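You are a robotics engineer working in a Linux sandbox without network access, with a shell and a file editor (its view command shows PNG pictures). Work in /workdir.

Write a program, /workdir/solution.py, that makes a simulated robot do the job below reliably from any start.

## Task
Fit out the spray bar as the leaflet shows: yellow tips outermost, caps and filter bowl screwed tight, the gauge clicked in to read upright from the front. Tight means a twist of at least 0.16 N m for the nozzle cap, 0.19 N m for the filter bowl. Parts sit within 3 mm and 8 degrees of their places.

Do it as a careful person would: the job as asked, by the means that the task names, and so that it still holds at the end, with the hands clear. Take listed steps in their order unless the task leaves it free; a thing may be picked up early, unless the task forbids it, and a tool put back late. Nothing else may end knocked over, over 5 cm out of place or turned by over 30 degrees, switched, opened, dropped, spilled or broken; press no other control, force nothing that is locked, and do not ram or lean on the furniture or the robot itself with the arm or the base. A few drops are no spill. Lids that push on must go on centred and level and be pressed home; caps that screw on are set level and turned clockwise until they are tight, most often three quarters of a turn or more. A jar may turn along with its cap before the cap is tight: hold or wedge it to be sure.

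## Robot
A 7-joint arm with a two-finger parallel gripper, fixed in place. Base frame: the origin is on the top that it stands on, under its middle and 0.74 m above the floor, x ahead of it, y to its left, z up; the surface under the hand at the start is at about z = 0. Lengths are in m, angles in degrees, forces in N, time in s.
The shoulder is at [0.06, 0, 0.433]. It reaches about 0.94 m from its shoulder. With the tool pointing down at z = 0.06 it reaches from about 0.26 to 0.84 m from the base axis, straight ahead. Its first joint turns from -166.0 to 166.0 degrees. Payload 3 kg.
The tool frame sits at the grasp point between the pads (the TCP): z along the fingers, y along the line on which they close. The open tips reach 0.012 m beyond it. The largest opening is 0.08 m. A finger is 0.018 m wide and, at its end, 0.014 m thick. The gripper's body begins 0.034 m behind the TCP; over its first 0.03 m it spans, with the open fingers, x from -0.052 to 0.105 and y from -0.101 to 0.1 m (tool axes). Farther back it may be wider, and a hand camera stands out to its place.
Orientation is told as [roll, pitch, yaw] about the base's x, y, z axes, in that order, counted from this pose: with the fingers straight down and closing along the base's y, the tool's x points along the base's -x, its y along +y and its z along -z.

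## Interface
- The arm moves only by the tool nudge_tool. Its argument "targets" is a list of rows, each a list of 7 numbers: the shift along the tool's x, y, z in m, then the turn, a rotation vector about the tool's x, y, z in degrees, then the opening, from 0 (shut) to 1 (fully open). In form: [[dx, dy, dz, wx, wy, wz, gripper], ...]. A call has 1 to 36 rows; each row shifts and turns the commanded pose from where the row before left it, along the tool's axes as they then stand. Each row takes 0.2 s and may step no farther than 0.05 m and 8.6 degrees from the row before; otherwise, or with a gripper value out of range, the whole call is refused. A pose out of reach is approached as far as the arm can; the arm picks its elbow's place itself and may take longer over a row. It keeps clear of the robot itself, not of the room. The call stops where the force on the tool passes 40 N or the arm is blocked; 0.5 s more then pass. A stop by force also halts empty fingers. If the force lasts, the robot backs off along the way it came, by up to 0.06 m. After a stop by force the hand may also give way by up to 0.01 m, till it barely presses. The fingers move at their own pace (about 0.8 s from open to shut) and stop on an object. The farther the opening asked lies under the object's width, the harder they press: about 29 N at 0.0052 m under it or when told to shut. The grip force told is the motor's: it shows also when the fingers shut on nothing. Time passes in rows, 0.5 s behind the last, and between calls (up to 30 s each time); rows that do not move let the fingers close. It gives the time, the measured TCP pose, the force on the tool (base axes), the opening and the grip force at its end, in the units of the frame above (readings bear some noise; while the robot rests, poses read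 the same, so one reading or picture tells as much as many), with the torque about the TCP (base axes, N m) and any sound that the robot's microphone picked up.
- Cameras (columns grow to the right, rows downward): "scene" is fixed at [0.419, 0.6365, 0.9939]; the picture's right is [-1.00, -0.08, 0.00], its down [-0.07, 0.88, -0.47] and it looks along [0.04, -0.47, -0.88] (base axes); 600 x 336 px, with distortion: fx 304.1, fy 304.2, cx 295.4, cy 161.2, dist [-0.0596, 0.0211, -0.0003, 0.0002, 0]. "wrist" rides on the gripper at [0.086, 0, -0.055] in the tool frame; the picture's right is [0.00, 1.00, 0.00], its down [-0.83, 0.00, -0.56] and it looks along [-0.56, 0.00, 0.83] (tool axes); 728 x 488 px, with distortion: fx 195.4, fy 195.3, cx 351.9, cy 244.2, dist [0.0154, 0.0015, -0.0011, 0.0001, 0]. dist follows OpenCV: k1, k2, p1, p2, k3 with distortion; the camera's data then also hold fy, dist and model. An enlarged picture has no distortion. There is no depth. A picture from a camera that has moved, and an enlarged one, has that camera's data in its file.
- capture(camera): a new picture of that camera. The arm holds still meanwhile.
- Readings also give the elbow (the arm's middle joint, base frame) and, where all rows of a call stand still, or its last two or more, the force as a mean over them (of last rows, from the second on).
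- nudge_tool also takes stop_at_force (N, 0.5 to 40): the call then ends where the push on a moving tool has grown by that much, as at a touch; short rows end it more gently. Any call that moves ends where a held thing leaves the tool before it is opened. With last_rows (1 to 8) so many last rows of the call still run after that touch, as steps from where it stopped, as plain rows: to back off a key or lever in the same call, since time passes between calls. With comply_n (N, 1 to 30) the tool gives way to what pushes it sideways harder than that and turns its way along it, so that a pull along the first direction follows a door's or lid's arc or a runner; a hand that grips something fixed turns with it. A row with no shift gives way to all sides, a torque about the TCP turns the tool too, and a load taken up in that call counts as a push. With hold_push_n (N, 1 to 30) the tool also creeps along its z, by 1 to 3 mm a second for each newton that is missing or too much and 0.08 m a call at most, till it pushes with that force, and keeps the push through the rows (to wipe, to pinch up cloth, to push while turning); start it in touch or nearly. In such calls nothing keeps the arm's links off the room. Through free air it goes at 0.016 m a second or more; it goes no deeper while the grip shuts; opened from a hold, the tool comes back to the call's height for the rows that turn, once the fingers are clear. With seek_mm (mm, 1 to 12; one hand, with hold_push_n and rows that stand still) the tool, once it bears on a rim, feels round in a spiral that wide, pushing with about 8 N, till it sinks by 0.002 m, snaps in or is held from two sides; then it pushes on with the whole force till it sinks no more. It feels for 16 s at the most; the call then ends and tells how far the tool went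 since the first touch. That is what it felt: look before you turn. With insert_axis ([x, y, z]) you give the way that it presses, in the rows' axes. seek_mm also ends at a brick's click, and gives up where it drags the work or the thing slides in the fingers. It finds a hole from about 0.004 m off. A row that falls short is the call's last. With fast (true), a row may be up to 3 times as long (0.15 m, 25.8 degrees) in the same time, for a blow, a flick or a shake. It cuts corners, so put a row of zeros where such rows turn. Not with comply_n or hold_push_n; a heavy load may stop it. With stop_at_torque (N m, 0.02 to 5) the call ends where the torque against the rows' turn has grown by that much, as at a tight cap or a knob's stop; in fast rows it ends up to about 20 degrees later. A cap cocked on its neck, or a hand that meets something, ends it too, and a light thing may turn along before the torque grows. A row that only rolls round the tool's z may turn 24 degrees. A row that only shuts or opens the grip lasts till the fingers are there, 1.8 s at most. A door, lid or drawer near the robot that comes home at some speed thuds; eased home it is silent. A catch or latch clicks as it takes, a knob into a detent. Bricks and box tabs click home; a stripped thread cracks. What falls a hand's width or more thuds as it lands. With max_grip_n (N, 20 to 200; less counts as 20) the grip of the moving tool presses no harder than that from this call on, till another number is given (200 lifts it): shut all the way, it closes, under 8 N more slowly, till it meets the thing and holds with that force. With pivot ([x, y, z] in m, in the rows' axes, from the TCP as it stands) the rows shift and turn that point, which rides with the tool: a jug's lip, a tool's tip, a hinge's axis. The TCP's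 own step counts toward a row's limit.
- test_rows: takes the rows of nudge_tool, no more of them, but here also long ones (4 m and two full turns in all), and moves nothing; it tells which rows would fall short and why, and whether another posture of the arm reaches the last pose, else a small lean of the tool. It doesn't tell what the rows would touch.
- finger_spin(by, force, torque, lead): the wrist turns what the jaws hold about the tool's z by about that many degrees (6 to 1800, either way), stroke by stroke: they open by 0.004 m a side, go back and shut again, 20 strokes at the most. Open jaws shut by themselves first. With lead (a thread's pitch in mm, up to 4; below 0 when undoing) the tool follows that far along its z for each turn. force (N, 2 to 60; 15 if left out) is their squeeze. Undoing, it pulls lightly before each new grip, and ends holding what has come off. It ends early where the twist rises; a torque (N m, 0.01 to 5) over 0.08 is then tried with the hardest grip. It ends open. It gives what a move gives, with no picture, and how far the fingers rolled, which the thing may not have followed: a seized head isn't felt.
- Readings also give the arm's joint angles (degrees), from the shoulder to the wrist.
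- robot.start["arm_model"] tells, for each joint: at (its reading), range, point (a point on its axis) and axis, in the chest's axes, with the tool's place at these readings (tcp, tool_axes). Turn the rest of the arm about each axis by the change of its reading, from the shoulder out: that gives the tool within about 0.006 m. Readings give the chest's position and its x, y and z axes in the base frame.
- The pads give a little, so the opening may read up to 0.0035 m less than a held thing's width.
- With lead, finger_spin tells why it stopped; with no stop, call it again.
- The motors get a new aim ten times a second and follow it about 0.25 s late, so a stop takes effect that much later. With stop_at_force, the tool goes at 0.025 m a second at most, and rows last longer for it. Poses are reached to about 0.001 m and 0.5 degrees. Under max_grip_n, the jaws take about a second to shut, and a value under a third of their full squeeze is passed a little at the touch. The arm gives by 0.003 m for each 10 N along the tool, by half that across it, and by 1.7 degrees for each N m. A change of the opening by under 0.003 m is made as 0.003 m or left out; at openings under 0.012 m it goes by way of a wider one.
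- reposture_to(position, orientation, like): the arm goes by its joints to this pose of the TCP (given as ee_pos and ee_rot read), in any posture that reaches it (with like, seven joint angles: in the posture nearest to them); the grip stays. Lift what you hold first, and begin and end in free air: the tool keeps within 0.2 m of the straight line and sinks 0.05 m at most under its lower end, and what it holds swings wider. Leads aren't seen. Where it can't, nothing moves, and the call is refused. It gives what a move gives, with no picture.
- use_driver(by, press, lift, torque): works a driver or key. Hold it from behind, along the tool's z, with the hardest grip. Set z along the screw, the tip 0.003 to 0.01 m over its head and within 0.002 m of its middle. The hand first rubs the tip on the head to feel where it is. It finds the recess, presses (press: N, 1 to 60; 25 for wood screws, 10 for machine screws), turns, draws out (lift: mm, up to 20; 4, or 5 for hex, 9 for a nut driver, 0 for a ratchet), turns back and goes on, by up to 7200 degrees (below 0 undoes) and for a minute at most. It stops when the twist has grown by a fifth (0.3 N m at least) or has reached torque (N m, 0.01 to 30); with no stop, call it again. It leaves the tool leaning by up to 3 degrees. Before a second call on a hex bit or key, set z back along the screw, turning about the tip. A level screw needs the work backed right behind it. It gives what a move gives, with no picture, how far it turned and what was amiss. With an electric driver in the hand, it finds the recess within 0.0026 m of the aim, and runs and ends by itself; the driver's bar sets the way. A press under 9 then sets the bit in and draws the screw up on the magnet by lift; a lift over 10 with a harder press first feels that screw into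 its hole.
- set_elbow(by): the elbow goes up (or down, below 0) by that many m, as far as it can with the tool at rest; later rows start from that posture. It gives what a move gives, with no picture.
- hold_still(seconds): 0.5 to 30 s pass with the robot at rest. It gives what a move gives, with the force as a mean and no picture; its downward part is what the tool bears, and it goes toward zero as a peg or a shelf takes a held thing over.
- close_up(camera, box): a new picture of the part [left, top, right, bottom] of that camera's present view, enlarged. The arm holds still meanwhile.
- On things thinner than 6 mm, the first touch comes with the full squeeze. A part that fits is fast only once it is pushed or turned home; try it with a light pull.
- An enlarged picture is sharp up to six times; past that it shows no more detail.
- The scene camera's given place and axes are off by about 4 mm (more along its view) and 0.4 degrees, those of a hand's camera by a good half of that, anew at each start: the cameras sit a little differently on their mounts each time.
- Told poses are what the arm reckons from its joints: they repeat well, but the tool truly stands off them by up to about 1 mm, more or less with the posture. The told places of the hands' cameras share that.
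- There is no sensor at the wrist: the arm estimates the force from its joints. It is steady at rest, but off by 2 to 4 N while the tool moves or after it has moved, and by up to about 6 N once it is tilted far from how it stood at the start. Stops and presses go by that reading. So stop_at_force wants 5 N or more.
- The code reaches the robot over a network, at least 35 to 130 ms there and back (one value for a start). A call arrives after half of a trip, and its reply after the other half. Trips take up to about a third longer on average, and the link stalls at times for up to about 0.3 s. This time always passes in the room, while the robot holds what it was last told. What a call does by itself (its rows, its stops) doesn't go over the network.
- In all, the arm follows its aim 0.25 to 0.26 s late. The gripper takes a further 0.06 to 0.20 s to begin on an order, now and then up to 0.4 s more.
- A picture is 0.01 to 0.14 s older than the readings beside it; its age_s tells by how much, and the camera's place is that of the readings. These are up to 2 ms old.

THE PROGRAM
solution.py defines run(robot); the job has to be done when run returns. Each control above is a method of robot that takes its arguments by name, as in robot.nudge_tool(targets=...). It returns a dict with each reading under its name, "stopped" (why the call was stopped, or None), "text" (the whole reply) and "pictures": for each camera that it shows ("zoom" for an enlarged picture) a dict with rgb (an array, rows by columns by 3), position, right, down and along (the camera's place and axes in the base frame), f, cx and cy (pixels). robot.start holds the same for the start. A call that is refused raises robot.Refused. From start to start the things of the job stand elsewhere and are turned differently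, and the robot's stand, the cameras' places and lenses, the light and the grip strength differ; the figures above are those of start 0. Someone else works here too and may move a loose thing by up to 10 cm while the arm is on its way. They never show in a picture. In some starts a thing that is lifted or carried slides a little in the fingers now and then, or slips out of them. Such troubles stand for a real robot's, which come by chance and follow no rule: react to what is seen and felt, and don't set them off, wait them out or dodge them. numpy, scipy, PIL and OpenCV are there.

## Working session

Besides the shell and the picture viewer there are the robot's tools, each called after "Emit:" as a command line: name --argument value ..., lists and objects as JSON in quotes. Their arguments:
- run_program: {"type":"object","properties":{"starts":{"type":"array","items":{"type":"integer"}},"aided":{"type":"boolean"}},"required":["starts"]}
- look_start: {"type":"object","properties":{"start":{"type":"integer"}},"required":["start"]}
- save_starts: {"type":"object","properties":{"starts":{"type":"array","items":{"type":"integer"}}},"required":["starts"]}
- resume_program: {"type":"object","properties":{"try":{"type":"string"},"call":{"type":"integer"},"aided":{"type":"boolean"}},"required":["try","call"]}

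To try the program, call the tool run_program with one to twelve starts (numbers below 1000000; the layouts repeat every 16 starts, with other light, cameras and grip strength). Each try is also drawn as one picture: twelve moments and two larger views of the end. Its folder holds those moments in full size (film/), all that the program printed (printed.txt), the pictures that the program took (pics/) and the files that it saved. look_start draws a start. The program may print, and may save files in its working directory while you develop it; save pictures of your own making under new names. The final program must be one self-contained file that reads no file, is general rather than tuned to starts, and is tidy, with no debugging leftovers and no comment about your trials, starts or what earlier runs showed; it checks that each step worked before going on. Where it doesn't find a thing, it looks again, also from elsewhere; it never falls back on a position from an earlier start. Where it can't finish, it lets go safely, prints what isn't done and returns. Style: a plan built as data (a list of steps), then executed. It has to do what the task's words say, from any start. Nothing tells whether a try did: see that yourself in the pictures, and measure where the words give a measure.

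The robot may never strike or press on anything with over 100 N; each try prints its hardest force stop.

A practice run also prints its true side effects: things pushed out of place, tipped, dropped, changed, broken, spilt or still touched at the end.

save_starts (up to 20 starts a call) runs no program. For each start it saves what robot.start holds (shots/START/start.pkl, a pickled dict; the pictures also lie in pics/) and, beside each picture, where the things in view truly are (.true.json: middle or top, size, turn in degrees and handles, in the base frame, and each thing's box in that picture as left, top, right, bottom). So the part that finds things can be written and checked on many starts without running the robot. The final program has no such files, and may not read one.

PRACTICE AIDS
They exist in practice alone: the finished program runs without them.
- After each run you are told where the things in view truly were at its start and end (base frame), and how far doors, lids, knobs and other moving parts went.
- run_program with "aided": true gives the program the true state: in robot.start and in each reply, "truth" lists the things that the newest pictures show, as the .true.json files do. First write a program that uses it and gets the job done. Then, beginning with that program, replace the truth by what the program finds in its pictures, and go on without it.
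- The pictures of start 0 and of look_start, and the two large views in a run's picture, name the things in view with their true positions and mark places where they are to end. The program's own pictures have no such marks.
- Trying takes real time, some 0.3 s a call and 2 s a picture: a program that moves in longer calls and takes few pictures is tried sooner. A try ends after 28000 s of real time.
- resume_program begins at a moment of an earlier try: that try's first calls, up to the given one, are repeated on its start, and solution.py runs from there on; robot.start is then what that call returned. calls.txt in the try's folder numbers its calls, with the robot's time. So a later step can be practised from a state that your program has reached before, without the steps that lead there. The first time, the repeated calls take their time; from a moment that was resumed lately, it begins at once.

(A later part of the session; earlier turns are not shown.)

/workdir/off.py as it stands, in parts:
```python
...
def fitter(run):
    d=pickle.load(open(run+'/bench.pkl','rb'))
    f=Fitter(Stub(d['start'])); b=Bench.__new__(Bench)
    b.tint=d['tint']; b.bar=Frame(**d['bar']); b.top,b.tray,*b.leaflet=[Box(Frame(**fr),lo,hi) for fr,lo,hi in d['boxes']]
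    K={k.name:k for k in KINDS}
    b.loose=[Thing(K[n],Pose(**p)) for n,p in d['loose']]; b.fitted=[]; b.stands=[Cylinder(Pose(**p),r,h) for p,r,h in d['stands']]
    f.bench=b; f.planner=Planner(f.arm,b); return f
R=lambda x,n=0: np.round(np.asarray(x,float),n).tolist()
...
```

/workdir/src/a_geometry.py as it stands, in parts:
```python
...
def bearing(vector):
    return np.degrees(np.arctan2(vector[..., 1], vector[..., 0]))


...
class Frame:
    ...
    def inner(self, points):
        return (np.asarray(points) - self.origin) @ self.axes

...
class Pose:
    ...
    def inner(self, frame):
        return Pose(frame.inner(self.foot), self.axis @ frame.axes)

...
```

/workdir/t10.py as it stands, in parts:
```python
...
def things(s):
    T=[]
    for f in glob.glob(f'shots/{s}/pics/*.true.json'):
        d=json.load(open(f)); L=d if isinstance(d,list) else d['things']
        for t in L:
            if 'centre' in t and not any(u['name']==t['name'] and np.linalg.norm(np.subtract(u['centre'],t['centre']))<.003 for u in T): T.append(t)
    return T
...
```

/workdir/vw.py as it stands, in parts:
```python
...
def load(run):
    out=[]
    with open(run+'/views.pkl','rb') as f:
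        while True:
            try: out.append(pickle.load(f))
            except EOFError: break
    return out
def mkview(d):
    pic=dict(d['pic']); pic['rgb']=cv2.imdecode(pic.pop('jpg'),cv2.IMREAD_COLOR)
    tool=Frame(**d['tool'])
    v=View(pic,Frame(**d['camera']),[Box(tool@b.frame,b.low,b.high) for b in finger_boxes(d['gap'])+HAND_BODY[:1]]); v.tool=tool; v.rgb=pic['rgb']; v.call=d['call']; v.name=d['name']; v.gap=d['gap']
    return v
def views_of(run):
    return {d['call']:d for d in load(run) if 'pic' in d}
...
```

```bash
cd /workdir && cat dev_common.py dev_wrap.py off.py ed.py tr.sh sh.sh lg.sh; cat v/layouts.txt | head -150
```

```text
import pickle as _pickle, time as _time
class Tap:
    """dev only: logs every call and keeps the pictures"""
    def __init__(s, robot):
        s._r = robot; s.start = robot.start; s.Refused = robot.Refused; s.n = 0; s.f = open('log.txt', 'w', buffering=1)
    def note(s, *a): print('  #', *a, file=s.f)
    def __getattr__(s, name):
        def call(**kw):
            short = {k: (f'{len(v)} rows sum {np.round(np.sum(v, 0)[:6] * [1e3, 1e3, 1e3, 1, 1, 1], 1).tolist()} g {v[-1][6] * 80:.1f}' if k == 'targets' else np.round(v, 3).tolist() if isinstance(v, (list, float)) else v) for k, v in kw.items()}
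            try: r = getattr(s._r, name)(**kw)
            except s.Refused as e:
                print('REFUSED', name, short, e, file=s.f); raise
            s.n += 1
            if name in ('capture', 'close_up'): print(s.n, name, file=s.f); s.truth = r.get('truth') or []
            elif name == 'test_rows': print(s.n, name, r['text'], file=s.f)
            elif name != 'hold_still' or kw['seconds'] > .5:
                extra = [l for l in r['text'].split('\n') if l.split(':')[0] not in r or l.startswith('stopped')]
                print(s.n, name, short, '->', r['time'], r['ee_pos'], r['ee_rot'], 'F', r['ft_force'], 'T', r['torque'], 'gap', r['finger_gap'], r['gripper_force'], r['stopped'] or '', extra or '',
                      {k: v for k, v in r.items() if k not in ('stopped', 'text', 'time', 'ee_pos', 'ee_rot', 'ft_force', 'torque', 'finger_gap', 'gripper_force', 'joint angles', 'elbow', 'chest position', 'chest axes', 'pictures', 'truth') and not k.startswith('joints allow')} or '',
                      r['joint angles'] if name == 'reposture_to' else '', file=s.f)
            return r
        return call


# ======== dev only
_R = lambda x, n=1: np.round(np.asarray(x, float), n).tolist()
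def _fmt(x):
    if isinstance(x, Pose): return f"P{_R(x.foot * 1e3)}" + ('' if x.axis[2] > .99999 else f"ax{_R(x.axis, 3)}")
    if isinstance(x, Way): return f"Way(at {_R(x.goal.origin * 1e3)} h{x.heading % 360:.0f} l{np.degrees(np.arctan2(-x.goal.axes[2, 0], -x.goal.axes[2, 2])):.0f} hov{_R(x.hover * 1e3, 0)} c{x.cost:.2f} q{_R(x.posture, 0)})"
    if isinstance(x, Frame): return f"F{_R(x.origin * 1e3)} h{(bearing(x.axes[:, 1]) - 90) % 360:.1f}"
    if isinstance(x, Thing): return x.kind.name + _fmt(x.pose)
    if isinstance(x, Kind): return x.name
    if isinstance(x, Shape): return 'S' + x.channel
    if isinstance(x, (tuple, list)): return '(' + ' '.join(map(_fmt, x)) + ')'
    if isinstance(x, np.ndarray): return str(_R(x, 3))
    if isinstance(x, (float, np.floating)): return f'{x:.3g}'
    if isinstance(x, View): return 'view'
    if callable(x): return 'fn'
    return str(x)
_T = {}
def _true(c):
    L = _T['tap'].truth
    L = L.get('things', []) if isinstance(L, dict) else L
    L = [t for t in L if 'centre' in t]
    if not L: return ''
    t = min(L, key=lambda t: np.linalg.norm(t['centre'] - c))
    return f" TRUE {t['name'].split()[-1]} d{_R((t['centre'] - c) * 1e3)} tilt {t.get('tilt')} yaw {t.get('yaw')}" if np.linalg.norm(t['centre'] - c) < .03 else ' TRUE none'
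def _wrap(cls, name, enter=False, after=None):
    f = getattr(cls, name)
    def g(self, *a, **k):
        if enter: _T['tap'].note('>', name, _fmt(a))
        t = _time.process_time()
        try: r = f(self, *a, **k)
        except Trouble as e:
            if not getattr(e, 'said', 0): _T['tap'].note('!! TROUBLE in', name, e); e.said = 1
            raise
        if after: _T['tap'].note(name, after(self, r, *a))
        elif not enter: _T['tap'].note(name, _fmt(a), '->', _fmt(r), f'{_time.process_time() - t:.1f}s' if _time.process_time() - t > 1 else '')
        return r
    setattr(cls, name, g)
_look = Arm.look
def _look2(self, point=None, width=None):
    import sys
    keep = self.picture; got = []
    self.picture = lambda *a: got.append(keep(*a)) or got[0]
    try: v = _look(self, point, width)
    finally: del self.picture
    pic = dict(got[0]); pic['jpg'] = cv2.imencode('.jpg', pic.pop('rgb'), [cv2.IMWRITE_JPEG_QUALITY, 97, cv2.IMWRITE_JPEG_SAMPLING_FACTOR, cv2.IMWRITE_JPEG_SAMPLING_FACTOR_444])[1]
    _pickle.dump(dict(name=sys._getframe(1).f_code.co_name, pic=pic, camera=v.camera.__dict__, tool=v.tool.__dict__, gap=self.gap, point=point, call=_T['tap'].n, truth=_T['tap'].truth), _T['views']); _T['views'].flush()
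    return v
Arm.look = _look2
_fit = Shape.fit
def _fit2(self, pose, view, *a, **k):
    r = _fit(self, pose, view, *a, **k)
    _pickle.dump(dict(fit=_T['tap'].n, shape=(self.channel, np.c_[self.r * 1e3, self.z * 1e3, np.r_[0, self.coloured]], self.contrast, self.flanks), start=pose.__dict__, pose=r[0].__dict__, q=r[1]), _T['views'])
    return r
Shape.fit = _fit2
for _n in ('fit', 'take', 'put', 'set_down', 'lower', 'look_at', 'screw', 'recover', 'press_home', 'retire', 'search'): _wrap(Fitter, _n, True)
for _n in ('choose', 'way_to_socket', 'seat', 'sight_sockets'): _wrap(Fitter, _n)
_wrap(Shape, 'locate', after=lambda sh, r, p, *a: _fmt(sh) + _fmt(p) + '->' + _fmt(r[:2]) + _true(r[0].at(sh.height / 2)))
def _likes(cls):
    f = cls.likeness
    def g(self, pose, view):
        r = _T['like'] = f(self, pose, view); _T['pose'] = pose; return r
    cls.likeness = g
_likes(Shape); _likes(Dial)
_wrap(Fitter, 'measure_load', after=lambda s, r: f"like {_T['like']:.2f} d{_R((_T['pose'].inner(s.arm.tool).foot - s.load.held.foot) * 1e3)} " + _fmt(s.load.held) + f' lean {upright_lean(s.load.held):.1f} tilt {angle_between(s.load.held.outer(s.arm.tool).axis, UP):.1f}' + _true(s.load.held.outer(s.arm.tool).at(s.load.kind.shape.height / 2)) + (f' needle {bearing(s.arm.tool.axes @ s.load.needle) - bearing(s.bench.bar.axes[:, 0]):.1f}' if s.load.needle is not None else ''))
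_wrap(Bench, 'identify', after=lambda s, r, k, *a: k.name + _fmt(r))
_wrap(Bench, 'notice', after=lambda s, r, *a: ' '.join(str(sum(t.kind is k for t in s.loose)) for k in KINDS))
_wrap(Bench, 'align_bar', after=lambda s, r, S: _fmt(s.bar) + str([(n, _R(s.bar.inner(p) * 1e3 - (SOCKETS[n][0] * 1e3, 0, SOCKETS[n][3][1] * 1e3))) for n, p in S]))
def _dump(s, r):
    b = s.bench
    _pickle.dump(dict(start={k: v for k, v in _T['tap'].start.items() if k != 'truth'}, tint=b.tint, bar=b.bar.__dict__, boxes=[(x.frame.__dict__, x.low, x.high) for x in (b.top, b.tray, *b.leaflet)],
                      loose=[(t.kind.name, t.pose.__dict__) for t in b.loose], stands=[(c.pose.__dict__, c.radius, c.height) for c in b.stands]), open('bench.pkl', 'wb'))
    return _fmt(b.loose) + ' mount ' + str(_R(s.arm.mount.origin * 1e3, 2))
_wrap(Fitter, 'survey', after=_dump)
_run = run
def run(robot):
    _T['tap'] = Tap(robot); _T['views'] = open('views.pkl', 'wb')
    try: _run(_T['tap'])
    finally: _T['views'].close()
"""offline planner harness: fitter('runs/X') -> Fitter with the surveyed bench"""
from lib import *
class Stub:
    Refused=Exception
    def __init__(s,start): s.start=start
def fitter(run):
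    d=pickle.load(open(run+'/bench.pkl','rb'))
    f=Fitter(Stub(d['start'])); b=Bench.__new__(Bench)
    b.tint=d['tint']; b.bar=Frame(**d['bar']); b.top,b.tray,*b.leaflet=[Box(Frame(**fr),lo,hi) for fr,lo,hi in d['boxes']]
    K={k.name:k for k in KINDS}
    b.loose=[Thing(K[n],Pose(**p)) for n,p in d['loose']]; b.fitted=[]; b.stands=[Cylinder(Pose(**p),r,h) for p,r,h in d['stands']]
    f.bench=b; f.planner=Planner(f.arm,b); return f
R=lambda x,n=0: np.round(np.asarray(x,float),n).tolist()
def fw(x): return f"h{x.heading%360:.0f} l{np.degrees(np.arctan2(-x.goal.axes[2,0],-x.goal.axes[2,2])):.0f} hov{R(x.hover*1e3)} c{x.cost:.2f} q{R(x.posture)}"
def near(f,x,y): return min(f.bench.loose,key=lambda t:np.linalg.norm(t.pose.foot[:2]-(x,y)))
A,B,C,D,E,F=[f'/workdir/src/{x}.py' for x in 'a_geometry b_vision c_bench d_arm e_plan f_work'.split()]
W='/workdir/dev_wrap.py'
def sub(path, old, new):
    s=open(path).read(); assert s.count(old)==1, (path, old, s.count(old))
    open(path,'w').write(s.replace(old,new))
def between(path, a, b, new):
    """replaces from a up to (not including) b"""
    s=open(path).read(); assert s.count(a)==1, (a, s.count(a)); i=s.index(a); j=s.index(b,i+1) if b else len(s)
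    open(path,'w').write(s[:i]+new+s[j:])
#!/bin/sh
# tr.sh runs/X... : troubles per run
for r in "$@"; do echo "== $r $(tail -1 $r/printed.txt | cut -c1-110)"; awk '/^[0-9]+ /{n=$1} /> fit /{step=$0; sub(/.*fit /,"",step)} /!! TROUBLE/{t=$0; sub(/.*TROUBLE in /,"",t); print "  " n, step, substr(t,1,90)} /> set_down/{print "  " n, step, "set_down"} /> press_home/{print "  " n, "press_home"} /left the tool/{print "  " n, "DROP in", $2} /REFUSED/{print "  " n, substr($0,1,150)}' $r/log.txt | awk '{k=$0; sub(/^ *[0-9]+/,"",k); if(k==p){c++} else {if(c>0)print "     x" c+1; c=0; print}; p=k} END{if(c>0)print "     x" c+1}'; done
#!/bin/sh
# sh.sh run [from-pattern] : notes and nudges, short
./lg.sh "$1" | grep -v identify | awk -v p="${2:-.}" '$0~p{f=1} f' | grep -v -E '^[0-9]+ R' | sed -e 's/stopped in row.*/STOP/' -e 's/ T \[[^]]*\]//' -e 's/{mean force[^]]*\]//' -e 's/0\.0 0\.0 0\.0\]/]/' | cut -c1-210
#!/bin/sh
# compact view of a log: lg.sh rundir
grep -v -E '^[0-9]+ (close_up|capture)' "$1/log.txt" | sed -e "s/{'position.*} ->/->/" -e "s/'targets': //" -e "s/nudge_tool/n/" -e 's/reposture_to/R/' -e 's/, / /g' -e 's/ rows sum//' -e "s/'//g"
start 0 16 seals [[0.687, 0.286], [0.655, 0.254], [0.623, 0.222], [0.591, 0.19]] [-135.0]
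   base in bench [ 0.62  -0.284]
    blue spray tip     [0.196, -0.266, 0.011] r=0.33 bench [0.67  0.043] [0.021, 0.021, 0.022] 174.0 0 
    blue spray tip     [0.175, -0.215, 0.011] r=0.28 bench [ 0.648 -0.008] [0.021, 0.021, 0.022] -165.0 0 
    filter element     [0.548, 0.387, 0.028] r=0.67 bench [-0.041 -0.17 ] [0.026, 0.026, 0.056] -129.0 0 
    nozzle cap         [0.24, -0.226, 0.014] r=0.33 bench [0.61  0.046] [0.034, 0.034, 0.028] -151.0 0 
    nozzle cap         [0.14, -0.313, 0.014] r=0.34 bench [0.742 0.037] [0.034, 0.034, 0.028] -141.0 0 
    nozzle cap         [0.372, -0.352, 0.014] r=0.51 bench [0.606 0.228] [0.034, 0.034, 0.028] -138.0 0 
    nozzle cap         [0.294, -0.308, 0.014] r=0.43 bench [0.63  0.142] [0.034, 0.034, 0.028] 63.0 0 
    nozzle strainer    [0.378, 0.166, 0.022] r=0.41 bench [ 0.235 -0.134] [0.021, 0.021, 0.043] 48.0 0 
    nozzle strainer    [0.605, 0.024, 0.022] r=0.61 bench [0.175 0.127] [0.021, 0.021, 0.043] 160.0 0 
    nozzle strainer    [0.388, 0.233, 0.022] r=0.45 bench [ 0.181 -0.174] [0.021, 0.021, 0.043] 172.0 0 
    nozzle strainer    [0.829, 0.14, 0.022] r=0.84 bench [-0.065  0.204] [0.021, 0.021, 0.043] 47.0 0 
    yellow spray tip   [0.056, -0.241, 0.011] r=0.25 bench [ 0.751 -0.074] [0.021, 0.021, 0.022] -132.0 0 
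start 1 16 seals [[0.787, -0.284], [0.742, -0.284], [0.697, -0.284], [0.652, -0.284]] [180.0]
   base in bench [ 0.72  -0.284]
    blue spray tip     [-0.067, -0.384, 0.011] r=0.39 bench [0.786 0.1  ] [0.021, 0.021, 0.022] -167.0 0 
    blue spray tip     [0.123, -0.223, 0.011] r=0.25 bench [ 0.596 -0.061] [0.021, 0.021, 0.022] -152.0 0 
    filter element     [0.602, -0.348, 0.028] r=0.70 bench [0.118 0.064] [0.026, 0.026, 0.056] -172.0 0 
    nozzle cap         [0.178, -0.47, 0.014] r=0.50 bench [0.542 0.186] [0.034, 0.034, 0.028] -168.0 0 
    nozzle cap         [-0.008, -0.317, 0.014] r=0.32 bench [0.728 0.033] [0.034, 0.034, 0.028] 74.0 0 
    nozzle cap         [0.105, -0.325, 0.014] r=0.34 bench [0.614 0.041] [0.034, 0.034, 0.028] -168.0 0 
    nozzle strainer    [0.747, -0.488, 0.022] r=0.89 bench [-0.027  0.204] [0.021, 0.021, 0.043] -161.0 0 
    nozzle strainer    [0.733, -0.197, 0.022] r=0.76 bench [-0.013 -0.087] [0.021, 0.021, 0.043] -104.0 0 
    nozzle strainer    [0.565, -0.183, 0.022] r=0.59 bench [ 0.155 -0.101] [0.021, 0.021, 0.043] -172.0 0 
    nozzle strainer    [0.321, -0.205, 0.022] r=0.38 bench [ 0.398 -0.079] [0.021, 0.021, 0.043] 72.0 0 
    yellow spray tip   [0.146, -0.166, 0.011] r=0.22 bench [ 0.574 -0.118] [0.021, 0.021, 0.022] -109.0 0 
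    yellow spray tip   [0.093, -0.4, 0.011] r=0.41 bench [0.626 0.116] [0.021, 0.021, 0.022] 179.0 0 
start 2 15 seals [] []
    blue spray tip     [0.144, -0.17, 0.011] r=0.22 bench [0. 0.] [0.021, 0.021, 0.022] -87.0 0 
    blue spray tip     [0.387, 0.111, 0.011] r=0.40 bench [0. 0.] [0.021, 0.021, 0.022] -71.0 0 
    filter bowl        [0.193, 0.517, 0.023] r=0.55 bench [0. 0.] [0.047, 0.047, 0.061] -121.0 93 
    filter element     [0.396, 0.303, 0.028] r=0.50 bench [0. 0.] [0.026, 0.026, 0.056] -81.0 0 
    nozzle cap         [0.461, -0.003, 0.014] r=0.46 bench [0. 0.] [0.034, 0.034, 0.028] -86.0 0 
    nozzle cap         [0.209, -0.103, 0.014] r=0.23 bench [0. 0.] [0.034, 0.034, 0.028] -92.0 0 
    nozzle cap         [0.337, 0.02, 0.014] r=0.34 bench [0. 0.] [0.034, 0.034, 0.028] -60.0 0 
    nozzle cap         [0.345, -0.087, 0.014] r=0.36 bench [0. 0.] [0.034, 0.034, 0.028] -72.0 0 
    nozzle strainer    [0.431, 0.41, 0.022] r=0.59 bench [0. 0.] [0.021, 0.021, 0.043] 102.0 0 
    nozzle strainer    [0.391, 0.467, 0.022] r=0.61 bench [0. 0.] [0.021, 0.021, 0.043] -6.0 0 
    nozzle strainer    [0.202, 0.737, 0.022] r=0.76 bench [0. 0.] [0.021, 0.021, 0.043] 171.0 0 
    nozzle strainer    [0.222, 0.278, 0.022] r=0.36 bench [0. 0.] [0.021, 0.021, 0.043] 155.0 0 
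    pressure gauge     [0.19, 0.125, 0.031] r=0.23 bench [0. 0.] [0.05, 0.05, 0.048] -90.0 0 
    yellow spray tip   [0.155, 0.063, 0.011] r=0.17 bench [0. 0.] [0.021, 0.021, 0.022] -98.0 0 
    yellow spray tip   [0.26, -0.07, 0.011] r=0.27 bench [0. 0.] [0.021, 0.021, 0.022] -80.0 0 
start 3 16 seals [[0.742, -0.284], [0.697, -0.284], [0.652, -0.284]] [180.0]
   base in bench [ 0.697 -0.284]
    blue spray tip     [-0.06, -0.257, 0.011] r=0.26 bench [ 0.757 -0.027] [0.021, 0.021, 0.022] -176.0 0 
    blue spray tip     [0.166, -0.206, 0.011] r=0.26 bench [ 0.531 -0.078] [0.021, 0.021, 0.022] -158.0 0 
    filter element     [0.875, -0.185, 0.028] r=0.89 bench [-0.178 -0.099] [0.026, 0.026, 0.056] -18.0 0 
    nozzle cap         [0.075, -0.215, 0.014] r=0.23 bench [ 0.622 -0.069] [0.034, 0.034, 0.028] -164.0 0 
    nozzle cap         [-0.001, -0.325, 0.014] r=0.33 bench [0.698 0.041] [0.034, 0.034, 0.028] 168.0 0 
    nozzle cap         [0.124, -0.389, 0.014] r=0.41 bench [0.573 0.105] [0.034, 0.034, 0.028] -10.0 0 
    nozzle cap         [0.064, -0.318, 0.014] r=0.32 bench [0.633 0.034] [0.034, 0.034, 0.028] -15.0 0 
    nozzle strainer    [0.817, -0.384, 0.022] r=0.90 bench [-0.12  0.1 ] [0.021, 0.021, 0.043] 32.0 0 
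    nozzle strainer    [0.701, -0.162, 0.022] r=0.72 bench [-0.004 -0.122] [0.021, 0.021, 0.043] -108.0 0 
    nozzle strainer    [0.446, -0.413, 0.022] r=0.61 bench [0.251 0.129] [0.021, 0.021, 0.043] 14.0 0 
    nozzle strainer    [0.552, -0.395, 0.022] r=0.68 bench [0.145 0.111] [0.021, 0.021, 0.043] -100.0 0 
    yellow spray tip   [0.125, -0.167, 0.011] r=0.21 bench [ 0.572 -0.117] [0.021, 0.021, 0.022] -180.0 0 
    yellow spray tip   [0.023, -0.238, 0.011] r=0.24 bench [ 0.674 -0.046] [0.021, 0.021, 0.022] -178.0 0 
start 4 16 seals [[0.284, 0.442], [0.284, 0.397], [0.284, 0.353]] [-90.0]
   base in bench [ 0.397 -0.284]
    blue spray tip     [0.332, -0.25, 0.011] r=0.42 bench [0.647 0.048] [0.021, 0.021, 0.022] -81.0 0 
    filter bowl        [0.204, 0.14, 0.023] r=0.25 bench [ 0.257 -0.08 ] [0.047, 0.047, 0.061] 0.0 93 
    filter element     [0.111, 0.379, 0.028] r=0.39 bench [ 0.018 -0.173] [0.026, 0.026, 0.056] -6.0 0 
    leaflet            [0.52, 0.122, 0.133] r=0.53 bench [0.275 0.236] [0.42, 0.193, 0.265] -90.0 0 
    nozzle cap         [0.328, -0.168, 0.014] r=0.37 bench [0.565 0.044] [0.034, 0.034, 0.028] -96.0 0 
    nozzle cap         [0.401, -0.135, 0.014] r=0.42 bench [0.532 0.117] [0.034, 0.034, 0.028] -94.0 0 
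    nozzle cap         [0.345, -0.301, 0.014] r=0.46 bench [0.698 0.061] [0.034, 0.034, 0.028] -4.0 0 
    nozzle strainer    [0.384, 0.24, 0.022] r=0.45 bench [0.157 0.1  ] [0.021, 0.021, 0.043] -65.0 0 
    nozzle strainer    [0.381, 0.414, 0.022] r=0.56 bench [-0.017  0.097] [0.021, 0.021, 0.043] 19.0 0 
    nozzle strainer    [0.332, 0.234, 0.026] r=0.41 bench [0.163 0.048] [0.021, 0.021, 0.043] -70.0 1 
    nozzle strainer    [0.187, 0.052, 0.022] r=0.19 bench [ 0.345 -0.097] [0.021, 0.021, 0.043] 114.0 0 
    yellow spray tip   [0.399, -0.219, 0.011] r=0.46 bench [0.616 0.115] [0.021, 0.021, 0.022] -125.0 0 
    yellow spray tip   [0.259, -0.298, 0.011] r=0.39 bench [ 0.695 -0.025] [0.021, 0.021, 0.022] -93.0 0 
start 5 16 seals [[0.687, 0.285], [0.655, 0.253], [0.623, 0.222], [0.591, 0.19]] [-135.0]
   base in bench [ 0.62  -0.284]
    blue spray tip     [0.229, -0.336, 0.011] r=0.41 bench [0.695 0.116] [0.021, 0.021, 0.022] 62.0 0 
    blue spray tip     [0.384, -0.179, 0.011] r=0.42 bench [0.475 0.114] [0.021, 0.021, 0.022] -23.0 0 
    filter element     [0.538, 0.232, 0.028] r=0.59 bench [ 0.075 -0.068] [0.026, 0.026, 0.056] -57.0 0 
    nozzle cap         [0.133, -0.187, 0.014] r=0.23 bench [ 0.658 -0.058] [0.034, 0.034, 0.028] -137.0 0 
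    nozzle cap         [0.238, -0.238, 0.014] r=0.34 bench [0.62  0.053] [0.034, 0.034, 0.028] -134.0 0 
    nozzle cap         [0.302, -0.276, 0.014] r=0.41 bench [0.601 0.125] [0.034, 0.034, 0.028] -140.0 0 
    nozzle strainer    [0.468, 0.178, 0.022] r=0.50 bench [ 0.163 -0.079] [0.021, 0.021, 0.043] 28.0 0 
    nozzle strainer    [0.766, 0.133, 0.022] r=0.78 bench [-0.016  0.164] [0.021, 0.021, 0.043] -17.0 0 
    nozzle strainer    [0.637, 0.081, 0.022] r=0.64 bench [0.112 0.109] [0.021, 0.021, 0.043] -52.0 0 
    nozzle strainer    [0.478, -0.075, 0.022] r=0.48 bench [0.335 0.107] [0.021, 0.021, 0.043] 14.0 0 
    yellow spray tip   [0.169, -0.242, 0.011] r=0.30 bench [0.671 0.007] [0.021, 0.021, 0.022] 84.0 0 
    yellow spray tip   [0.17, -0.133, 0.011] r=0.22 bench [ 0.594 -0.07 ] [0.021, 0.021, 0.022] -97.0 0 
start 6 16 seals [[0.687, 0.285], [0.655, 0.253], [0.623, 0.222], [0.591, 0.19]] [-135.0]
   base in bench [ 0.62  -0.284]
    blue spray tip     [0.195, -0.345, 0.011] r=0.40 bench [0.726 0.098] [0.021, 0.021, 0.022] -145.0 0 
    blue spray tip     [0.222, -0.235, 0.011] r=0.32 bench [0.629 0.039] [0.021, 0.021, 0.022] 138.0 0 
    filter element     [0.788, 0.342, 0.028] r=0.86 bench [-0.179  0.031] [0.026, 0.026, 0.056] 129.0 0 
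    nozzle cap         [0.167, -0.136, 0.014] r=0.22 bench [ 0.598 -0.07 ] [0.034, 0.034, 0.028] -112.0 0 
    nozzle cap         [0.1, -0.197, 0.014] r=0.22 bench [ 0.688 -0.074] [0.034, 0.034, 0.028] -157.0 0 
    nozzle cap         [0.307, -0.229, 0.014] r=0.38 bench [0.565 0.095] [0.034, 0.034, 0.028] -134.0 0 
    nozzle strainer    [0.547, 0.234, 0.022] r=0.59 bench [ 0.068 -0.063] [0.021, 0.021, 0.043] 130.0 0 
    nozzle strainer    [0.643, 0.073, 0.022] r=0.65 bench [0.113 0.119] [0.021, 0.021, 0.043] -176.0 0 
    nozzle strainer    [0.761, 0.134, 0.022] r=0.77 bench [-0.013  0.159] [0.021, 0.021, 0.043] -120.0 0 
    nozzle strainer    [0.46, 0.295, 0.022] r=0.55 bench [ 0.086 -0.167] [0.021, 0.021, 0.043] -17.0 0 
    yellow spray tip   [0.195, -0.272, 0.011] r=0.33 bench [0.674 0.046] [0.021, 0.021, 0.022] -142.0 0 
    yellow spray tip   [0.08, -0.258, 0.011] r=0.27 bench [ 0.746 -0.045] [0.021, 0.021, 0.022] 71.0 0 
start 7 16 seals [[0.284, 0.687], [0.284, 0.642], [0.284, 0.597], [0.284, 0.552]] [-90.0]
   base in bench [ 0.62  -0.284]
    blue spray tip     [0.192, -0.175, 0.011] r=0.26 bench [ 0.794 -0.092] [0.021, 0.021, 0.022] -81.0 0 
    blue spray tip     [0.282, 0.05, 0.011] r=0.29 bench [ 0.57  -0.002] [0.021, 0.021, 0.022] -71.0 0 
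    filter element     [0.396, 0.284, 0.028] r=0.49 bench [0.336 0.112] [0.026, 0.026, 0.056] 153.0 0 
    nozzle cap         [0.336, 0.036, 0.014] r=0.34 bench [0.584 0.052] [0.034, 0.034, 0.028] -115.0 0 
    nozzle cap         [0.315, -0.055, 0.014] r=0.32 bench [0.675 0.031] [0.034, 0.034, 0.028] -88.0 0 
    nozzle cap         [0.46, 0.05, 0.014] r=0.46 bench [0.57  0.176] [0.034, 0.034, 0.028] -89.0 0 
    nozzle strainer    [0.282, 0.757, 0.022] r=0.81 bench [-0.137 -0.002] [0.021, 0.021, 0.043] 68.0 0 
    nozzle strainer    [0.224, 0.543, 0.022] r=0.59 bench [ 0.077 -0.06 ] [0.021, 0.021, 0.043] -135.0 0 
    nozzle strainer    [0.092, 0.506, 0.022] r=0.51 bench [ 0.114 -0.192] [0.021, 0.021, 0.043] 153.0 0 
    nozzle strainer    [0.198, 0.251, 0.022] r=0.32 bench [ 0.369 -0.086] [0.021, 0.021, 0.043] -19.0 0 
    yellow spray tip   [0.171, 0.033, 0.011] r=0.17 bench [ 0.586 -0.113] [0.021, 0.021, 0.022] -118.0 0 
    yellow spray tip   [0.28, 0.0, 0.011] r=0.28 bench [ 0.62  -0.004] [0.021, 0.021, 0.022] -76.0 0 
start 8 16 seals [[0.757, 0.427], [0.726, 0.395], [0.694, 0.363], [0.662, 0.332]] [-135.0]
   base in bench [ 0.77  -0.234]
    blue spray tip     [0.168, -0.051, 0.011] r=0.18 bench [ 0.687 -0.079] [0.021, 0.021, 0.022] -155.0 0 
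    blue spray tip     [0.307, -0.035, 0.011] r=0.31 bench [0.578 0.008] [0.021, 0.021, 0.022] -101.0 0 
    filter element     [0.399, 0.132, 0.028] r=0.42 bench [ 0.395 -0.045] [0.026, 0.026, 0.056] 81.0 0 
    nozzle cap         [0.239, 0.002, 0.014] r=0.24 bench [ 0.6   -0.066] [0.034, 0.034, 0.028] -121.0 0 
    nozzle cap         [0.265, -0.113, 0.014] r=0.29 bench [0.663 0.034] [0.034, 0.034, 0.028] 129.0 0 
    nozzle cap         [0.362, -0.154, 0.014] r=0.39 bench [0.623 0.131] [0.034, 0.034, 0.028] 17.0 0 
    nozzle strainer    [0.633, 0.177, 0.022] r=0.66 bench [0.197 0.089] [0.021, 0.021, 0.043] 95.0 0 
    nozzle strainer    [0.599, 0.125, 0.022] r=0.61 bench [0.258 0.101] [0.021, 0.021, 0.043] 38.0 0 
    nozzle strainer    [0.461, 0.419, 0.022] r=0.62 bench [ 0.148 -0.204] [0.021, 0.021, 0.043] 85.0 0 
    nozzle strainer    [0.865, 0.172, 0.022] r=0.88 bench [0.037 0.256] [0.021, 0.021, 0.043] -86.0 0 
    yellow spray tip   [0.413, -0.088, 0.011] r=0.42 bench [0.54  0.121] [0.021, 0.021, 0.022] -103.0 0 
    yellow spray tip   [0.216, -0.191, 0.011] r=0.29 bench [0.752 0.054] [0.021, 0.021, 0.022] -142.0 0 
start 9 16 seals [[0.687, 0.285], [0.655, 0.253], [0.623, 0.222], [0.591, 0.19]] [-135.0]
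   base in bench [ 0.62  -0.284]
    blue spray tip     [0.053, -0.31, 0.011] r=0.31 bench [ 0.802 -0.027] [0.021, 0.021, 0.022] -116.0 0 
    blue spray tip     [0.219, -0.161, 0.011] r=0.27 bench [ 0.579 -0.015] [0.021, 0.021, 0.022] -128.0 0 
    filter element     [0.732, 0.378, 0.028] r=0.82 bench [-0.165 -0.034] [0.026, 0.026, 0.056] -35.0 0 
    nozzle cap         [0.149, -0.141, 0.014] r=0.21 bench [ 0.614 -0.079] [0.034, 0.034, 0.028] -107.0 0 
    nozzle cap         [0.173, -0.297, 0.014] r=0.34 bench [0.707 0.048] [0.034, 0.034, 0.028] -156.0 0 
    nozzle cap         [0.331, -0.297, 0.014] r=0.44 bench [0.596 0.16 ] [0.034, 0.034, 0.028] -145.0 0 
    nozzle strainer    [0.562, 0.015, 0.022] r=0.56 bench [0.212 0.103] [0.021, 0.021, 0.043] -172.0 0 
    nozzle strainer    [0.496, 0.184, 0.022] r=0.53 bench [ 0.139 -0.063] [0.021, 0.021, 0.043] -135.0 0 
    nozzle strainer    [0.392, 0.255, 0.022] r=0.47 bench [ 0.162 -0.187] [0.021, 0.021, 0.043] 125.0 0 
    nozzle strainer    [0.46, -0.102, 0.022] r=0.47 bench [0.367 0.113] [0.021, 0.021, 0.043] 36.0 0 
    yellow spray tip   [0.145, -0.215, 0.011] r=0.26 bench [ 0.669 -0.029] [0.021, 0.021, 0.022] -107.0 0 
    yellow spray tip   [0.083, -0.177, 0.011] r=0.20 bench [ 0.686 -0.1  ] [0.021, 0.021, 0.022] -139.0 0 
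start 10 15 seals [[0.837, -0.284], [0.792, -0.284], [0.747, -0.284], [0.702, -0.284]] [180.0]
   base in bench [ 0.77  -0.284]
    filter bowl        [0.467, -0.186, 0.023] r=0.50 bench [ 0.302 -0.098] [0.047, 0.047, 0.061] -2.0 93 
    filter element     [0.674, -0.03, 0.028] r=0.67 bench [ 0.095 -0.254] [0.026, 0.026, 0.056] -37.0 0 
    nozzle cap         [0.25, -0.423, 0.014] r=0.49 bench [0.52  0.139] [0.034, 0.034, 0.028] -148.0 0 
    nozzle cap         [0.125, -0.33, 0.014] r=0.35 bench [0.644 0.046] [0.034, 0.034, 0.028] -25.0 0 
```

```bash
cd /workdir && sed -n 150,260p v/layouts.txt | grep -v "^ *$" | awk '{print substr($0,1,75)}' | head -90; cat t16.py; cat lib.py; ls runs | tail -20; ls shots
```

```text
    nozzle cap         [0.125, -0.33, 0.014] r=0.35 bench [0.644 0.046] [0.
    nozzle cap         [0.026, -0.371, 0.014] r=0.37 bench [0.743 0.087] [0
    nozzle strainer    [0.743, -0.45, 0.022] r=0.87 bench [0.026 0.166] [0.
    nozzle strainer    [0.606, -0.387, 0.022] r=0.72 bench [0.163 0.103] [0
    nozzle strainer    [0.612, -0.194, 0.022] r=0.64 bench [ 0.157 -0.09 ] 
    nozzle strainer    [0.881, -0.231, 0.022] r=0.91 bench [-0.112 -0.053] 
    pressure gauge     [0.275, -0.19, 0.031] r=0.33 bench [ 0.494 -0.094] [
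    yellow spray tip   [0.111, -0.388, 0.011] r=0.40 bench [0.658 0.104] [0
start 11 16 seals [[0.722, 0.321], [0.69, 0.289], [0.659, 0.257], [0.627, 0
   base in bench [ 0.67  -0.284]
    blue spray tip     [0.237, -0.312, 0.011] r=0.39 bench [0.723 0.104] [0
    blue spray tip     [0.242, -0.078, 0.011] r=0.25 bench [ 0.554 -0.058] 
    filter element     [0.499, -0.107, 0.028] r=0.51 bench [0.393 0.145] [0
    nozzle cap         [0.304, -0.176, 0.014] r=0.35 bench [0.579 0.056] [0
    nozzle cap         [0.158, -0.141, 0.014] r=0.21 bench [ 0.658 -0.072] 
    nozzle cap         [0.276, -0.246, 0.014] r=0.37 bench [0.649 0.085] [0
    nozzle strainer    [0.756, 0.093, 0.022] r=0.76 bench [0.07  0.185] [0.
    nozzle strainer    [0.85, 0.276, 0.022] r=0.89 bench [-0.126  0.122] [0
    nozzle strainer    [0.42, 0.363, 0.022] r=0.56 bench [ 0.116 -0.244] [0
    nozzle strainer    [0.311, 0.069, 0.022] r=0.32 bench [ 0.401 -0.113] [
    yellow spray tip   [0.189, -0.066, 0.011] r=0.20 bench [ 0.583 -0.104] 
    yellow spray tip   [0.148, -0.261, 0.011] r=0.30 bench [0.75  0.005] [0
start 12 16 seals [[0.687, 0.286], [0.655, 0.254], [0.623, 0.222], [0.591, 
   base in bench [ 0.62  -0.284]
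    blue spray tip     [0.062, -0.235, 0.011] r=0.24 bench [ 0.742 -0.074] 
    blue spray tip     [0.17, -0.198, 0.011] r=0.26 bench [ 0.64  -0.023] [
    filter element     [0.364, 0.136, 0.028] r=0.39 bench [ 0.267 -0.122] [
    nozzle cap         [0.316, -0.215, 0.014] r=0.38 bench [0.549 0.092] [0
    nozzle cap         [0.225, -0.25, 0.014] r=0.34 bench [0.638 0.052] [0.
    nozzle cap         [0.261, -0.3, 0.014] r=0.40 bench [0.648 0.113] [0.0
    nozzle strainer    [0.623, 0.408, 0.022] r=0.74 bench [-0.109 -0.132] [
    nozzle strainer    [0.685, 0.0, 0.022] r=0.69 bench [0.136 0.201] [0.02
    nozzle strainer    [0.776, 0.056, 0.022] r=0.78 bench [0.032 0.226] [0.
    nozzle strainer    [0.676, 0.097, 0.022] r=0.68 bench [0.074 0.126] [0.
    yellow spray tip   [0.144, -0.162, 0.011] r=0.22 bench [ 0.633 -0.067] 
    yellow spray tip   [0.052, -0.169, 0.011] r=0.18 bench [ 0.703 -0.127] 
start 13 16 seals [[0.787, -0.284], [0.742, -0.284], [0.697, -0.284], [0.65
   base in bench [ 0.72  -0.284]
    blue spray tip     [0.079, -0.195, 0.011] r=0.21 bench [ 0.641 -0.089] 
    blue spray tip     [0.132, -0.247, 0.011] r=0.28 bench [ 0.588 -0.037] 
    filter element     [0.367, -0.154, 0.028] r=0.40 bench [ 0.353 -0.13 ] 
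    nozzle cap         [0.065, -0.319, 0.014] r=0.33 bench [0.655 0.035] [0
    nozzle cap         [0.01, -0.338, 0.014] r=0.34 bench [0.71  0.054] [0.
    nozzle cap         [0.07, -0.407, 0.014] r=0.41 bench [0.65  0.123] [0.
    nozzle strainer    [0.875, -0.194, 0.022] r=0.90 bench [-0.155 -0.09 ] 
    nozzle strainer    [0.555, -0.156, 0.022] r=0.58 bench [ 0.164 -0.128] 
    nozzle strainer    [0.539, -0.429, 0.022] r=0.69 bench [0.18  0.145] [0
    nozzle strainer    [0.406, -0.413, 0.022] r=0.58 bench [0.314 0.129] [0
    yellow spray tip   [0.18, -0.366, 0.011] r=0.41 bench [0.54  0.082] [0.
    yellow spray tip   [0.028, -0.26, 0.011] r=0.26 bench [ 0.692 -0.024] [
start 14 16 seals [[0.758, 0.356], [0.726, 0.324], [0.694, 0.292], [0.662, 
   base in bench [ 0.72  -0.284]
    blue spray tip     [0.162, -0.223, 0.011] r=0.28 bench [ 0.763 -0.012] 
    blue spray tip     [0.322, -0.026, 0.011] r=0.32 bench [ 0.511 -0.038] 
    filter element     [0.371, 0.032, 0.028] r=0.37 bench [ 0.435 -0.044] [
    nozzle cap         [0.401, -0.177, 0.014] r=0.44 bench [0.562 0.125] [0
    nozzle cap         [0.235, -0.222, 0.014] r=0.32 bench [0.711 0.039] [0
    nozzle cap         [0.4, -0.275, 0.014] r=0.49 bench [0.632 0.193] [0.0
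    nozzle strainer    [0.447, 0.313, 0.022] r=0.55 bench [ 0.183 -0.189] [
    nozzle strainer    [0.527, 0.312, 0.022] r=0.61 bench [ 0.127 -0.132] [
    nozzle strainer    [0.741, 0.116, 0.022] r=0.75 bench [0.114 0.158] [0.
    nozzle strainer    [0.581, 0.021, 0.022] r=0.58 bench [0.294 0.112] [0.
    yellow spray tip   [0.264, -0.058, 0.011] r=0.27 bench [ 0.574 -0.056] 
    yellow spray tip   [0.221, -0.142, 0.011] r=0.26 bench [ 0.664 -0.027] 
start 15 16 seals [[0.284, 0.687], [0.284, 0.642], [0.284, 0.597], [0.284, 
   base in bench [ 0.62  -0.284]
    blue spray tip     [0.223, -0.198, 0.011] r=0.30 bench [ 0.818 -0.061] 
    blue spray tip     [0.263, 0.01, 0.011] r=0.26 bench [ 0.61  -0.021] [0
    filter element     [0.546, 0.631, 0.028] r=0.83 bench [-0.011  0.262] [
    nozzle cap         [0.329, -0.011, 0.014] r=0.33 bench [0.631 0.045] [0
    nozzle cap         [0.48, -0.083, 0.014] r=0.49 bench [0.703 0.196] [0.
    nozzle cap         [0.513, 0.008, 0.014] r=0.51 bench [0.612 0.229] [0.
    nozzle strainer    [0.447, 0.594, 0.022] r=0.74 bench [0.026 0.163] [0.
    nozzle strainer    [0.036, 0.449, 0.022] r=0.45 bench [ 0.171 -0.248] [
    nozzle strainer    [0.261, 0.359, 0.026] r=0.44 bench [ 0.261 -0.023] [
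    nozzle strainer    [0.333, 0.208, 0.026] r=0.39 bench [0.412 0.049] [0.
    yellow spray tip   [0.327, -0.092, 0.011] r=0.34 bench [0.712 0.043] [0
    yellow spray tip   [0.244, -0.04, 0.011] r=0.25 bench [ 0.66 -0.04] [0.
from off import *
def explain(f,t,rolls=(0,),shifts=(0,),n=3,dz=0):
    b=f.bench; P=f.planner; b.loose=[x for x in b.loose if x is t or x.kind is not t.kind]
    turns=lattice(np.arange(0,360,5),np.arange(-70,46,5),rolls,shifts)
    A=np.array([tool_axes(h,l)@turn([r,0,0]) for h,l,r,_ in turns]); O=np.array([grasp_frame(t.kind,t.pose,a).origin for a in A])+UP*dz+turns[:,3:]*1e-3*A[:,:,1]
    op=opening_for(t.kind)+2e-3*np.abs(shifts).max(); obs=[o for o in [b.top]+b.obstacles(t.pose) if o.distance(t.pose.foot)<.3]
    body,fing=hand_points(op,.06); k=room(O,A,body,obs)>-.003; turns,A,O=turns[k],A[k],O[k]
    body,fing=hand_points(op,.012)
    def per(pts,o): return o.distance(pts@A.transpose(0,2,1)+O[:,None]).min(1)
    if not len(O): print('none'); return
    seeds=P.model.seeds(O,A)[:,:3]; q,ok=P.model.inverse(np.repeat(O,3,0),np.repeat(A,3,0),seeds.reshape(-1,7)); LK=np.array([P.model.link_clearance(q,[o]) for o in obs]); lk=np.where(ok&(q[:,3]>30),LK.min(0),-1).reshape(-1,3)
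    k=lk.max(1)>0; q=q.reshape(-1,3,7)[np.arange(len(O)),lk.argmax(1)][k]; turns,A,O,lk=turns[k],A[k],O[k],lk.max(1)[k]
    if not len(O): print('unreachable'); return
    D=np.array([np.minimum(per(body,o),per(fing,o)) for o in obs]); sp=D.min(0)
    nm=lambda o: 'stand' if o is STAND else 'top' if o is b.top else 'leaflet' if o in b.leaflet else f'cyl{R(o.pose.foot*1e3)}' if isinstance(o,Cylinder) else f'box{R(o.high*1e3)}'
    print(rolls,shifts,dz,(sp>.002).sum())
    for r in np.argsort(-np.minimum(sp,lk))[:n]:
        i=np.argsort(D[:,r])[:2]; print('  ',R(turns[r]),[(nm(obs[j]),R(D[j,r]*1e3,1)) for j in i],'link',R(lk[r]*1e3),R(q[r]))
if __name__=='__main__':
    f=fitter('runs/023_start2'); t=near(f,.155,.063); t.pose.foot[:]=(.155,.063,0); explain(f,t,shifts=(-24,24)); explain(f,t,shifts=(-24,24),dz=.004); explain(f,t,(-10,10),dz=.004)
    f=fitter('runs/023_start1'); t=Thing(STRAINER,Pose(np.array([.747,-.488,0]),UP)); f.bench.loose.append(t); explain(f,t); explain(f,t,shifts=(-24,24)); explain(f,t,(-10,10))
import glob
for _f in sorted(glob.glob('/workdir/src/*.py')): exec(compile(open(_f).read(), _f, 'exec'))
from tools import save, montage
import pickle, json, time
013_start0
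014_start0
015_start0
016_start0
017_start0
018_start0
019_start0
020_start0
021_start0
021_start2
021_start4
022_start2
023_start0
023_start1
023_start2
023_start3
023_start4
023_start5
024_start4
025_start4
0
1
10
11
12
13
14
15
2
3
4
5
6
7
8
9
```

Emit:
save_starts --starts '[18,34,17]'

```text
shots/18: start.pkl, pics/000_scene.true.json, pics/000_wrist.true.json
shots/34: start.pkl, pics/000_scene.true.json, pics/000_wrist.true.json
shots/17: start.pkl, pics/000_scene.true.json, pics/000_wrist.true.json
```

```bash
cd /workdir && cat t10.py | head -20; python - <<'E'
import json
for s in (2,18,34,1,17):
    L={}
    for c in ('scene','wrist'):
        d=json.load(open(f'shots/{s}/pics/000_{c}.true.json'))
        d=d.get('things',d) if isinstance(d,dict) else d
        for t in d:
            if 'centre' in t: L[(t['name'],tuple(round(x,2) for x in t['centre']))]=t
    print(s,[(t['name'].split()[-1],[round(x*1e3) for x in t['centre'][:2]]) for k,t in sorted(L.items()) if 'tip' in k[0] or 'gauge' in k[0] or 'strainer' in k[0]])
E
```

```text
import json,glob,numpy as np
def things(s):
    T=[]
    for f in glob.glob(f'shots/{s}/pics/*.true.json'):
        d=json.load(open(f)); L=d if isinstance(d,list) else d['things']
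        for t in L:
            if 'centre' in t and not any(u['name']==t['name'] and np.linalg.norm(np.subtract(u['centre'],t['centre']))<.003 for u in T): T.append(t)
    return T
if __name__=='__main__':
  for s in range(16):
    T=things(s); out=[]
    for t in T:
        x,y,z=t['centre']; d=np.hypot(max(x-.145,0),max(-.132-y,y-.222,0))
        r=np.hypot(x-.06,y)
        if d<.05 or r>.8: out.append(f"{t['name'].split()[-1]}({x*1e3:.0f},{y*1e3:.0f})"+(f"d{d*1e3:.0f}" if d<.05 else f"r{r*1e3:.0f}"))
    print(s,len(T),' '.join(out))
2 [('tip', [144, -170]), ('tip', [387, 111]), ('strainer', [202, 737]), ('strainer', [222, 278]), ('strainer', [391, 467]), ('strainer', [431, 410]), ('gauge', [190, 125]), ('tip', [155, 63]), ('tip', [260, -70])]
18 [('tip', [387, 111]), ('strainer', [202, 737]), ('strainer', [222, 278]), ('strainer', [391, 467]), ('strainer', [431, 410]), ('tip', [260, -70])]
34 [('tip', [144, -170]), ('tip', [387, 111]), ('strainer', [202, 737]), ('strainer', [222, 278]), ('strainer', [391, 467]), ('strainer', [431, 410]), ('tip', [155, 63]), ('tip', [260, -70])]
1 [('tip', [-67, -384]), ('tip', [123, -223]), ('strainer', [321, -205]), ('strainer', [565, -183]), ('strainer', [733, -197]), ('strainer', [747, -488]), ('tip', [93, -400]), ('tip', [146, -166])]
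17 [('tip', [-67, -384]), ('tip', [123, -223]), ('strainer', [321, -205]), ('strainer', [565, -183]), ('strainer', [733, -197]), ('strainer', [747, -488]), ('tip', [93, -400]), ('tip', [146, -166])]
```

```bash
cd /workdir && cat vw.py; python - <<'E'
import json,glob
from t10 import things
for s in range(16):
    for t in things(s):
        if t['name']=='leaflet': print(s,t)
E
ls runs/023_start1 runs/023_start1/film
```

```text
"""viewer: vw.py rundir call [call ...] -> v/a.png ; list: vw.py rundir"""
import sys, pickle, numpy as np, cv2
from lib import *
def load(run):
    out=[]
    with open(run+'/views.pkl','rb') as f:
        while True:
            try: out.append(pickle.load(f))
            except EOFError: break
    return out
def mkview(d):
    pic=dict(d['pic']); pic['rgb']=cv2.imdecode(pic.pop('jpg'),cv2.IMREAD_COLOR)
    tool=Frame(**d['tool'])
    v=View(pic,Frame(**d['camera']),[Box(tool@b.frame,b.low,b.high) for b in finger_boxes(d['gap'])+HAND_BODY[:1]]); v.tool=tool; v.rgb=pic['rgb']; v.call=d['call']; v.name=d['name']; v.gap=d['gap']
    return v
def views_of(run):
    return {d['call']:d for d in load(run) if 'pic' in d}
def draw(v,pairs,img=None,scale=1):
    img=v.rgb.copy() if img is None else img
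    for shape,pose,col in pairs:
        p=shape.contour(pose,v)[0]
        for x,y in v.project(p): cv2.circle(img,(int(round(x*16)),int(round(y*16))),14,col,-1,cv2.LINE_AA,4)
    return img
def sheet(imgs,cols=3,size=(546,366),out='v/a.png'):
    imgs=[cv2.resize(i,size,interpolation=cv2.INTER_AREA) for i in imgs]
    cols=min(cols,len(imgs))
    while len(imgs)%cols: imgs.append(np.zeros_like(imgs[0]))
    cv2.imwrite(out,np.vstack([np.hstack(imgs[k:k+cols]) for k in range(0,len(imgs),cols)])[...,::-1])
if __name__=='__main__':
    D=load(sys.argv[1]); args=[a for a in sys.argv[2:] if not a.startswith('-')]
    if not args:
        print(' '.join(f"{d['call']}:{d['name'][:9]}" for d in D if 'pic' in d and d['name']!='find_new')); sys.exit()
    imgs=[]
    for c in map(int,args):
        d=min((d for d in D if 'pic' in d),key=lambda d:abs(d['call']-c)); v=mkview(d)
        fits=[f for f in D if f.get('fit')==d['call']]
        img=v.rgb.copy()
        if '-g' in sys.argv: img=(255*(img/255.)**.55).astype(np.uint8)
        if fits and '-n' not in sys.argv:
            f=max(fits,key=lambda f:f['q']); img=draw(v,[(Shape(*f['shape']),Pose(**f['pose']),(255,0,255))],img)
        cv2.putText(img,f"{d['call']} {d['name']}"+(f" q{max(f['q'] for f in fits):.2f}" if fits else ''),(5,22),0,.75,(255,255,255),2)
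        imgs.append(img)
    sheet(imgs,*((2,(728,488)) if len(imgs)<=4 and '-s' not in sys.argv else (3,(485,325))))
4 {'name': 'leaflet', 'centre': [0.52, 0.122, 0.133], 'size': [0.42, 0.193, 0.265], 'yaw': -90.0, 'tilt': 0, 'foot_top_z': [0.0, 0.265], 'box': [311, 140, 685, 324]}
runs/023_start1:
bench.pkl
calls.txt
film
film.png
log.txt
pics
printed.txt
solution.py
views.pkl

runs/023_start1/film:
00_0s.png
01_28s.png
02_61s.png
03_82s.png
04_115s.png
05_145s.png
06_216s.png
07_267s.png
08_396s.png
09_498s.png
10_712s.png
11_793s.png
```

```bash
cd /workdir && python vw.py runs/023_start1; python - <<'E'
from vw import *
from off import *
f=fitter('runs/023_start1'); b=f.bench
V=views_of('runs/023_start1')
imgs=[]
L=b.leaflet[1].frame
print(L.origin, bearing(L.axes[:,0]), L.inner(np.array([.747,-.488,0])))
for c,d in V.items():
    if d['name'] in('look_at','survey') :
        v=mkview(d); e=L.inner(v.camera.origin)
        print(c,d['name'],R(e*1e3))
E
```

```text
6:survey 11:survey 16:survey 20:look_at 46:sight_soc 48:sight_soc 50:sight_soc 54:look_at 106:sight_soc 108:sight_soc 110:sight_soc 112:sight_soc 114:sight_soc 116:sight_soc 120:look_at 124:sight_soc 128:take 130:look_clos 135:look_clos 141:measure_l 145:measure_l 147:look_clos 155:look_clos 159:look_at 187:look_at 193:take 197:look_clos 202:look_clos 208:measure_l 212:measure_l 214:look_clos 221:look_clos 226:take 233:look_at 237:take 239:look_clos 244:look_clos 250:measure_l 254:measure_l 256:look_clos 263:look_clos 268:take 270:look_clos 275:look_clos 281:measure_l 285:measure_l 287:look_clos 297:look_clos 302:take 312:look_clos 317:look_clos 323:measure_l 327:measure_l 329:look_clos 336:look_clos 341:take 345:look_clos 350:look_clos 356:measure_l 360:measure_l 362:look_clos 369:look_clos 374:look_at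 387:look_at 398:look_at 409:look_at 422:look_at 433:look_at 444:look_at 457:look_at 468:look_at 479:look_at 490:look_at 503:look_at 514:look_at 527:look_at 538:look_at 551:look_at
[ 0.456 -0.438  0.   ] -173.00000000000003 [-0.28273746  0.08509129  0.        ]
6 survey [227.0, -214.0, 434.0]
11 survey [51.0, -447.0, 434.0]
16 survey [165.0, -716.0, 435.0]
20 look_at [-156.0, -160.0, 375.0]
54 look_at [120.0, -198.0, 375.0]
120 look_at [404.0, -198.0, 374.0]
159 look_at [112.0, -219.0, 314.0]
187 look_at [-115.0, -176.0, 315.0]
233 look_at [358.0, -150.0, 294.0]
374 look_at [146.0, -202.0, 294.0]
387 look_at [146.0, -202.0, 294.0]
398 look_at [146.0, -202.0, 294.0]
409 look_at [146.0, -202.0, 294.0]
422 look_at [146.0, -202.0, 294.0]
433 look_at [146.0, -202.0, 294.0]
444 look_at [146.0, -202.0, 294.0]
457 look_at [146.0, -202.0, 294.0]
468 look_at [146.0, -202.0, 294.0]
479 look_at [146.0, -202.0, 294.0]
490 look_at [146.0, -202.0, 294.0]
503 look_at [146.0, -202.0, 294.0]
514 look_at [146.0, -202.0, 294.0]
527 look_at [146.0, -202.0, 294.0]
538 look_at [146.0, -202.0, 294.0]
551 look_at [146.0, -202.0, 294.0]
```

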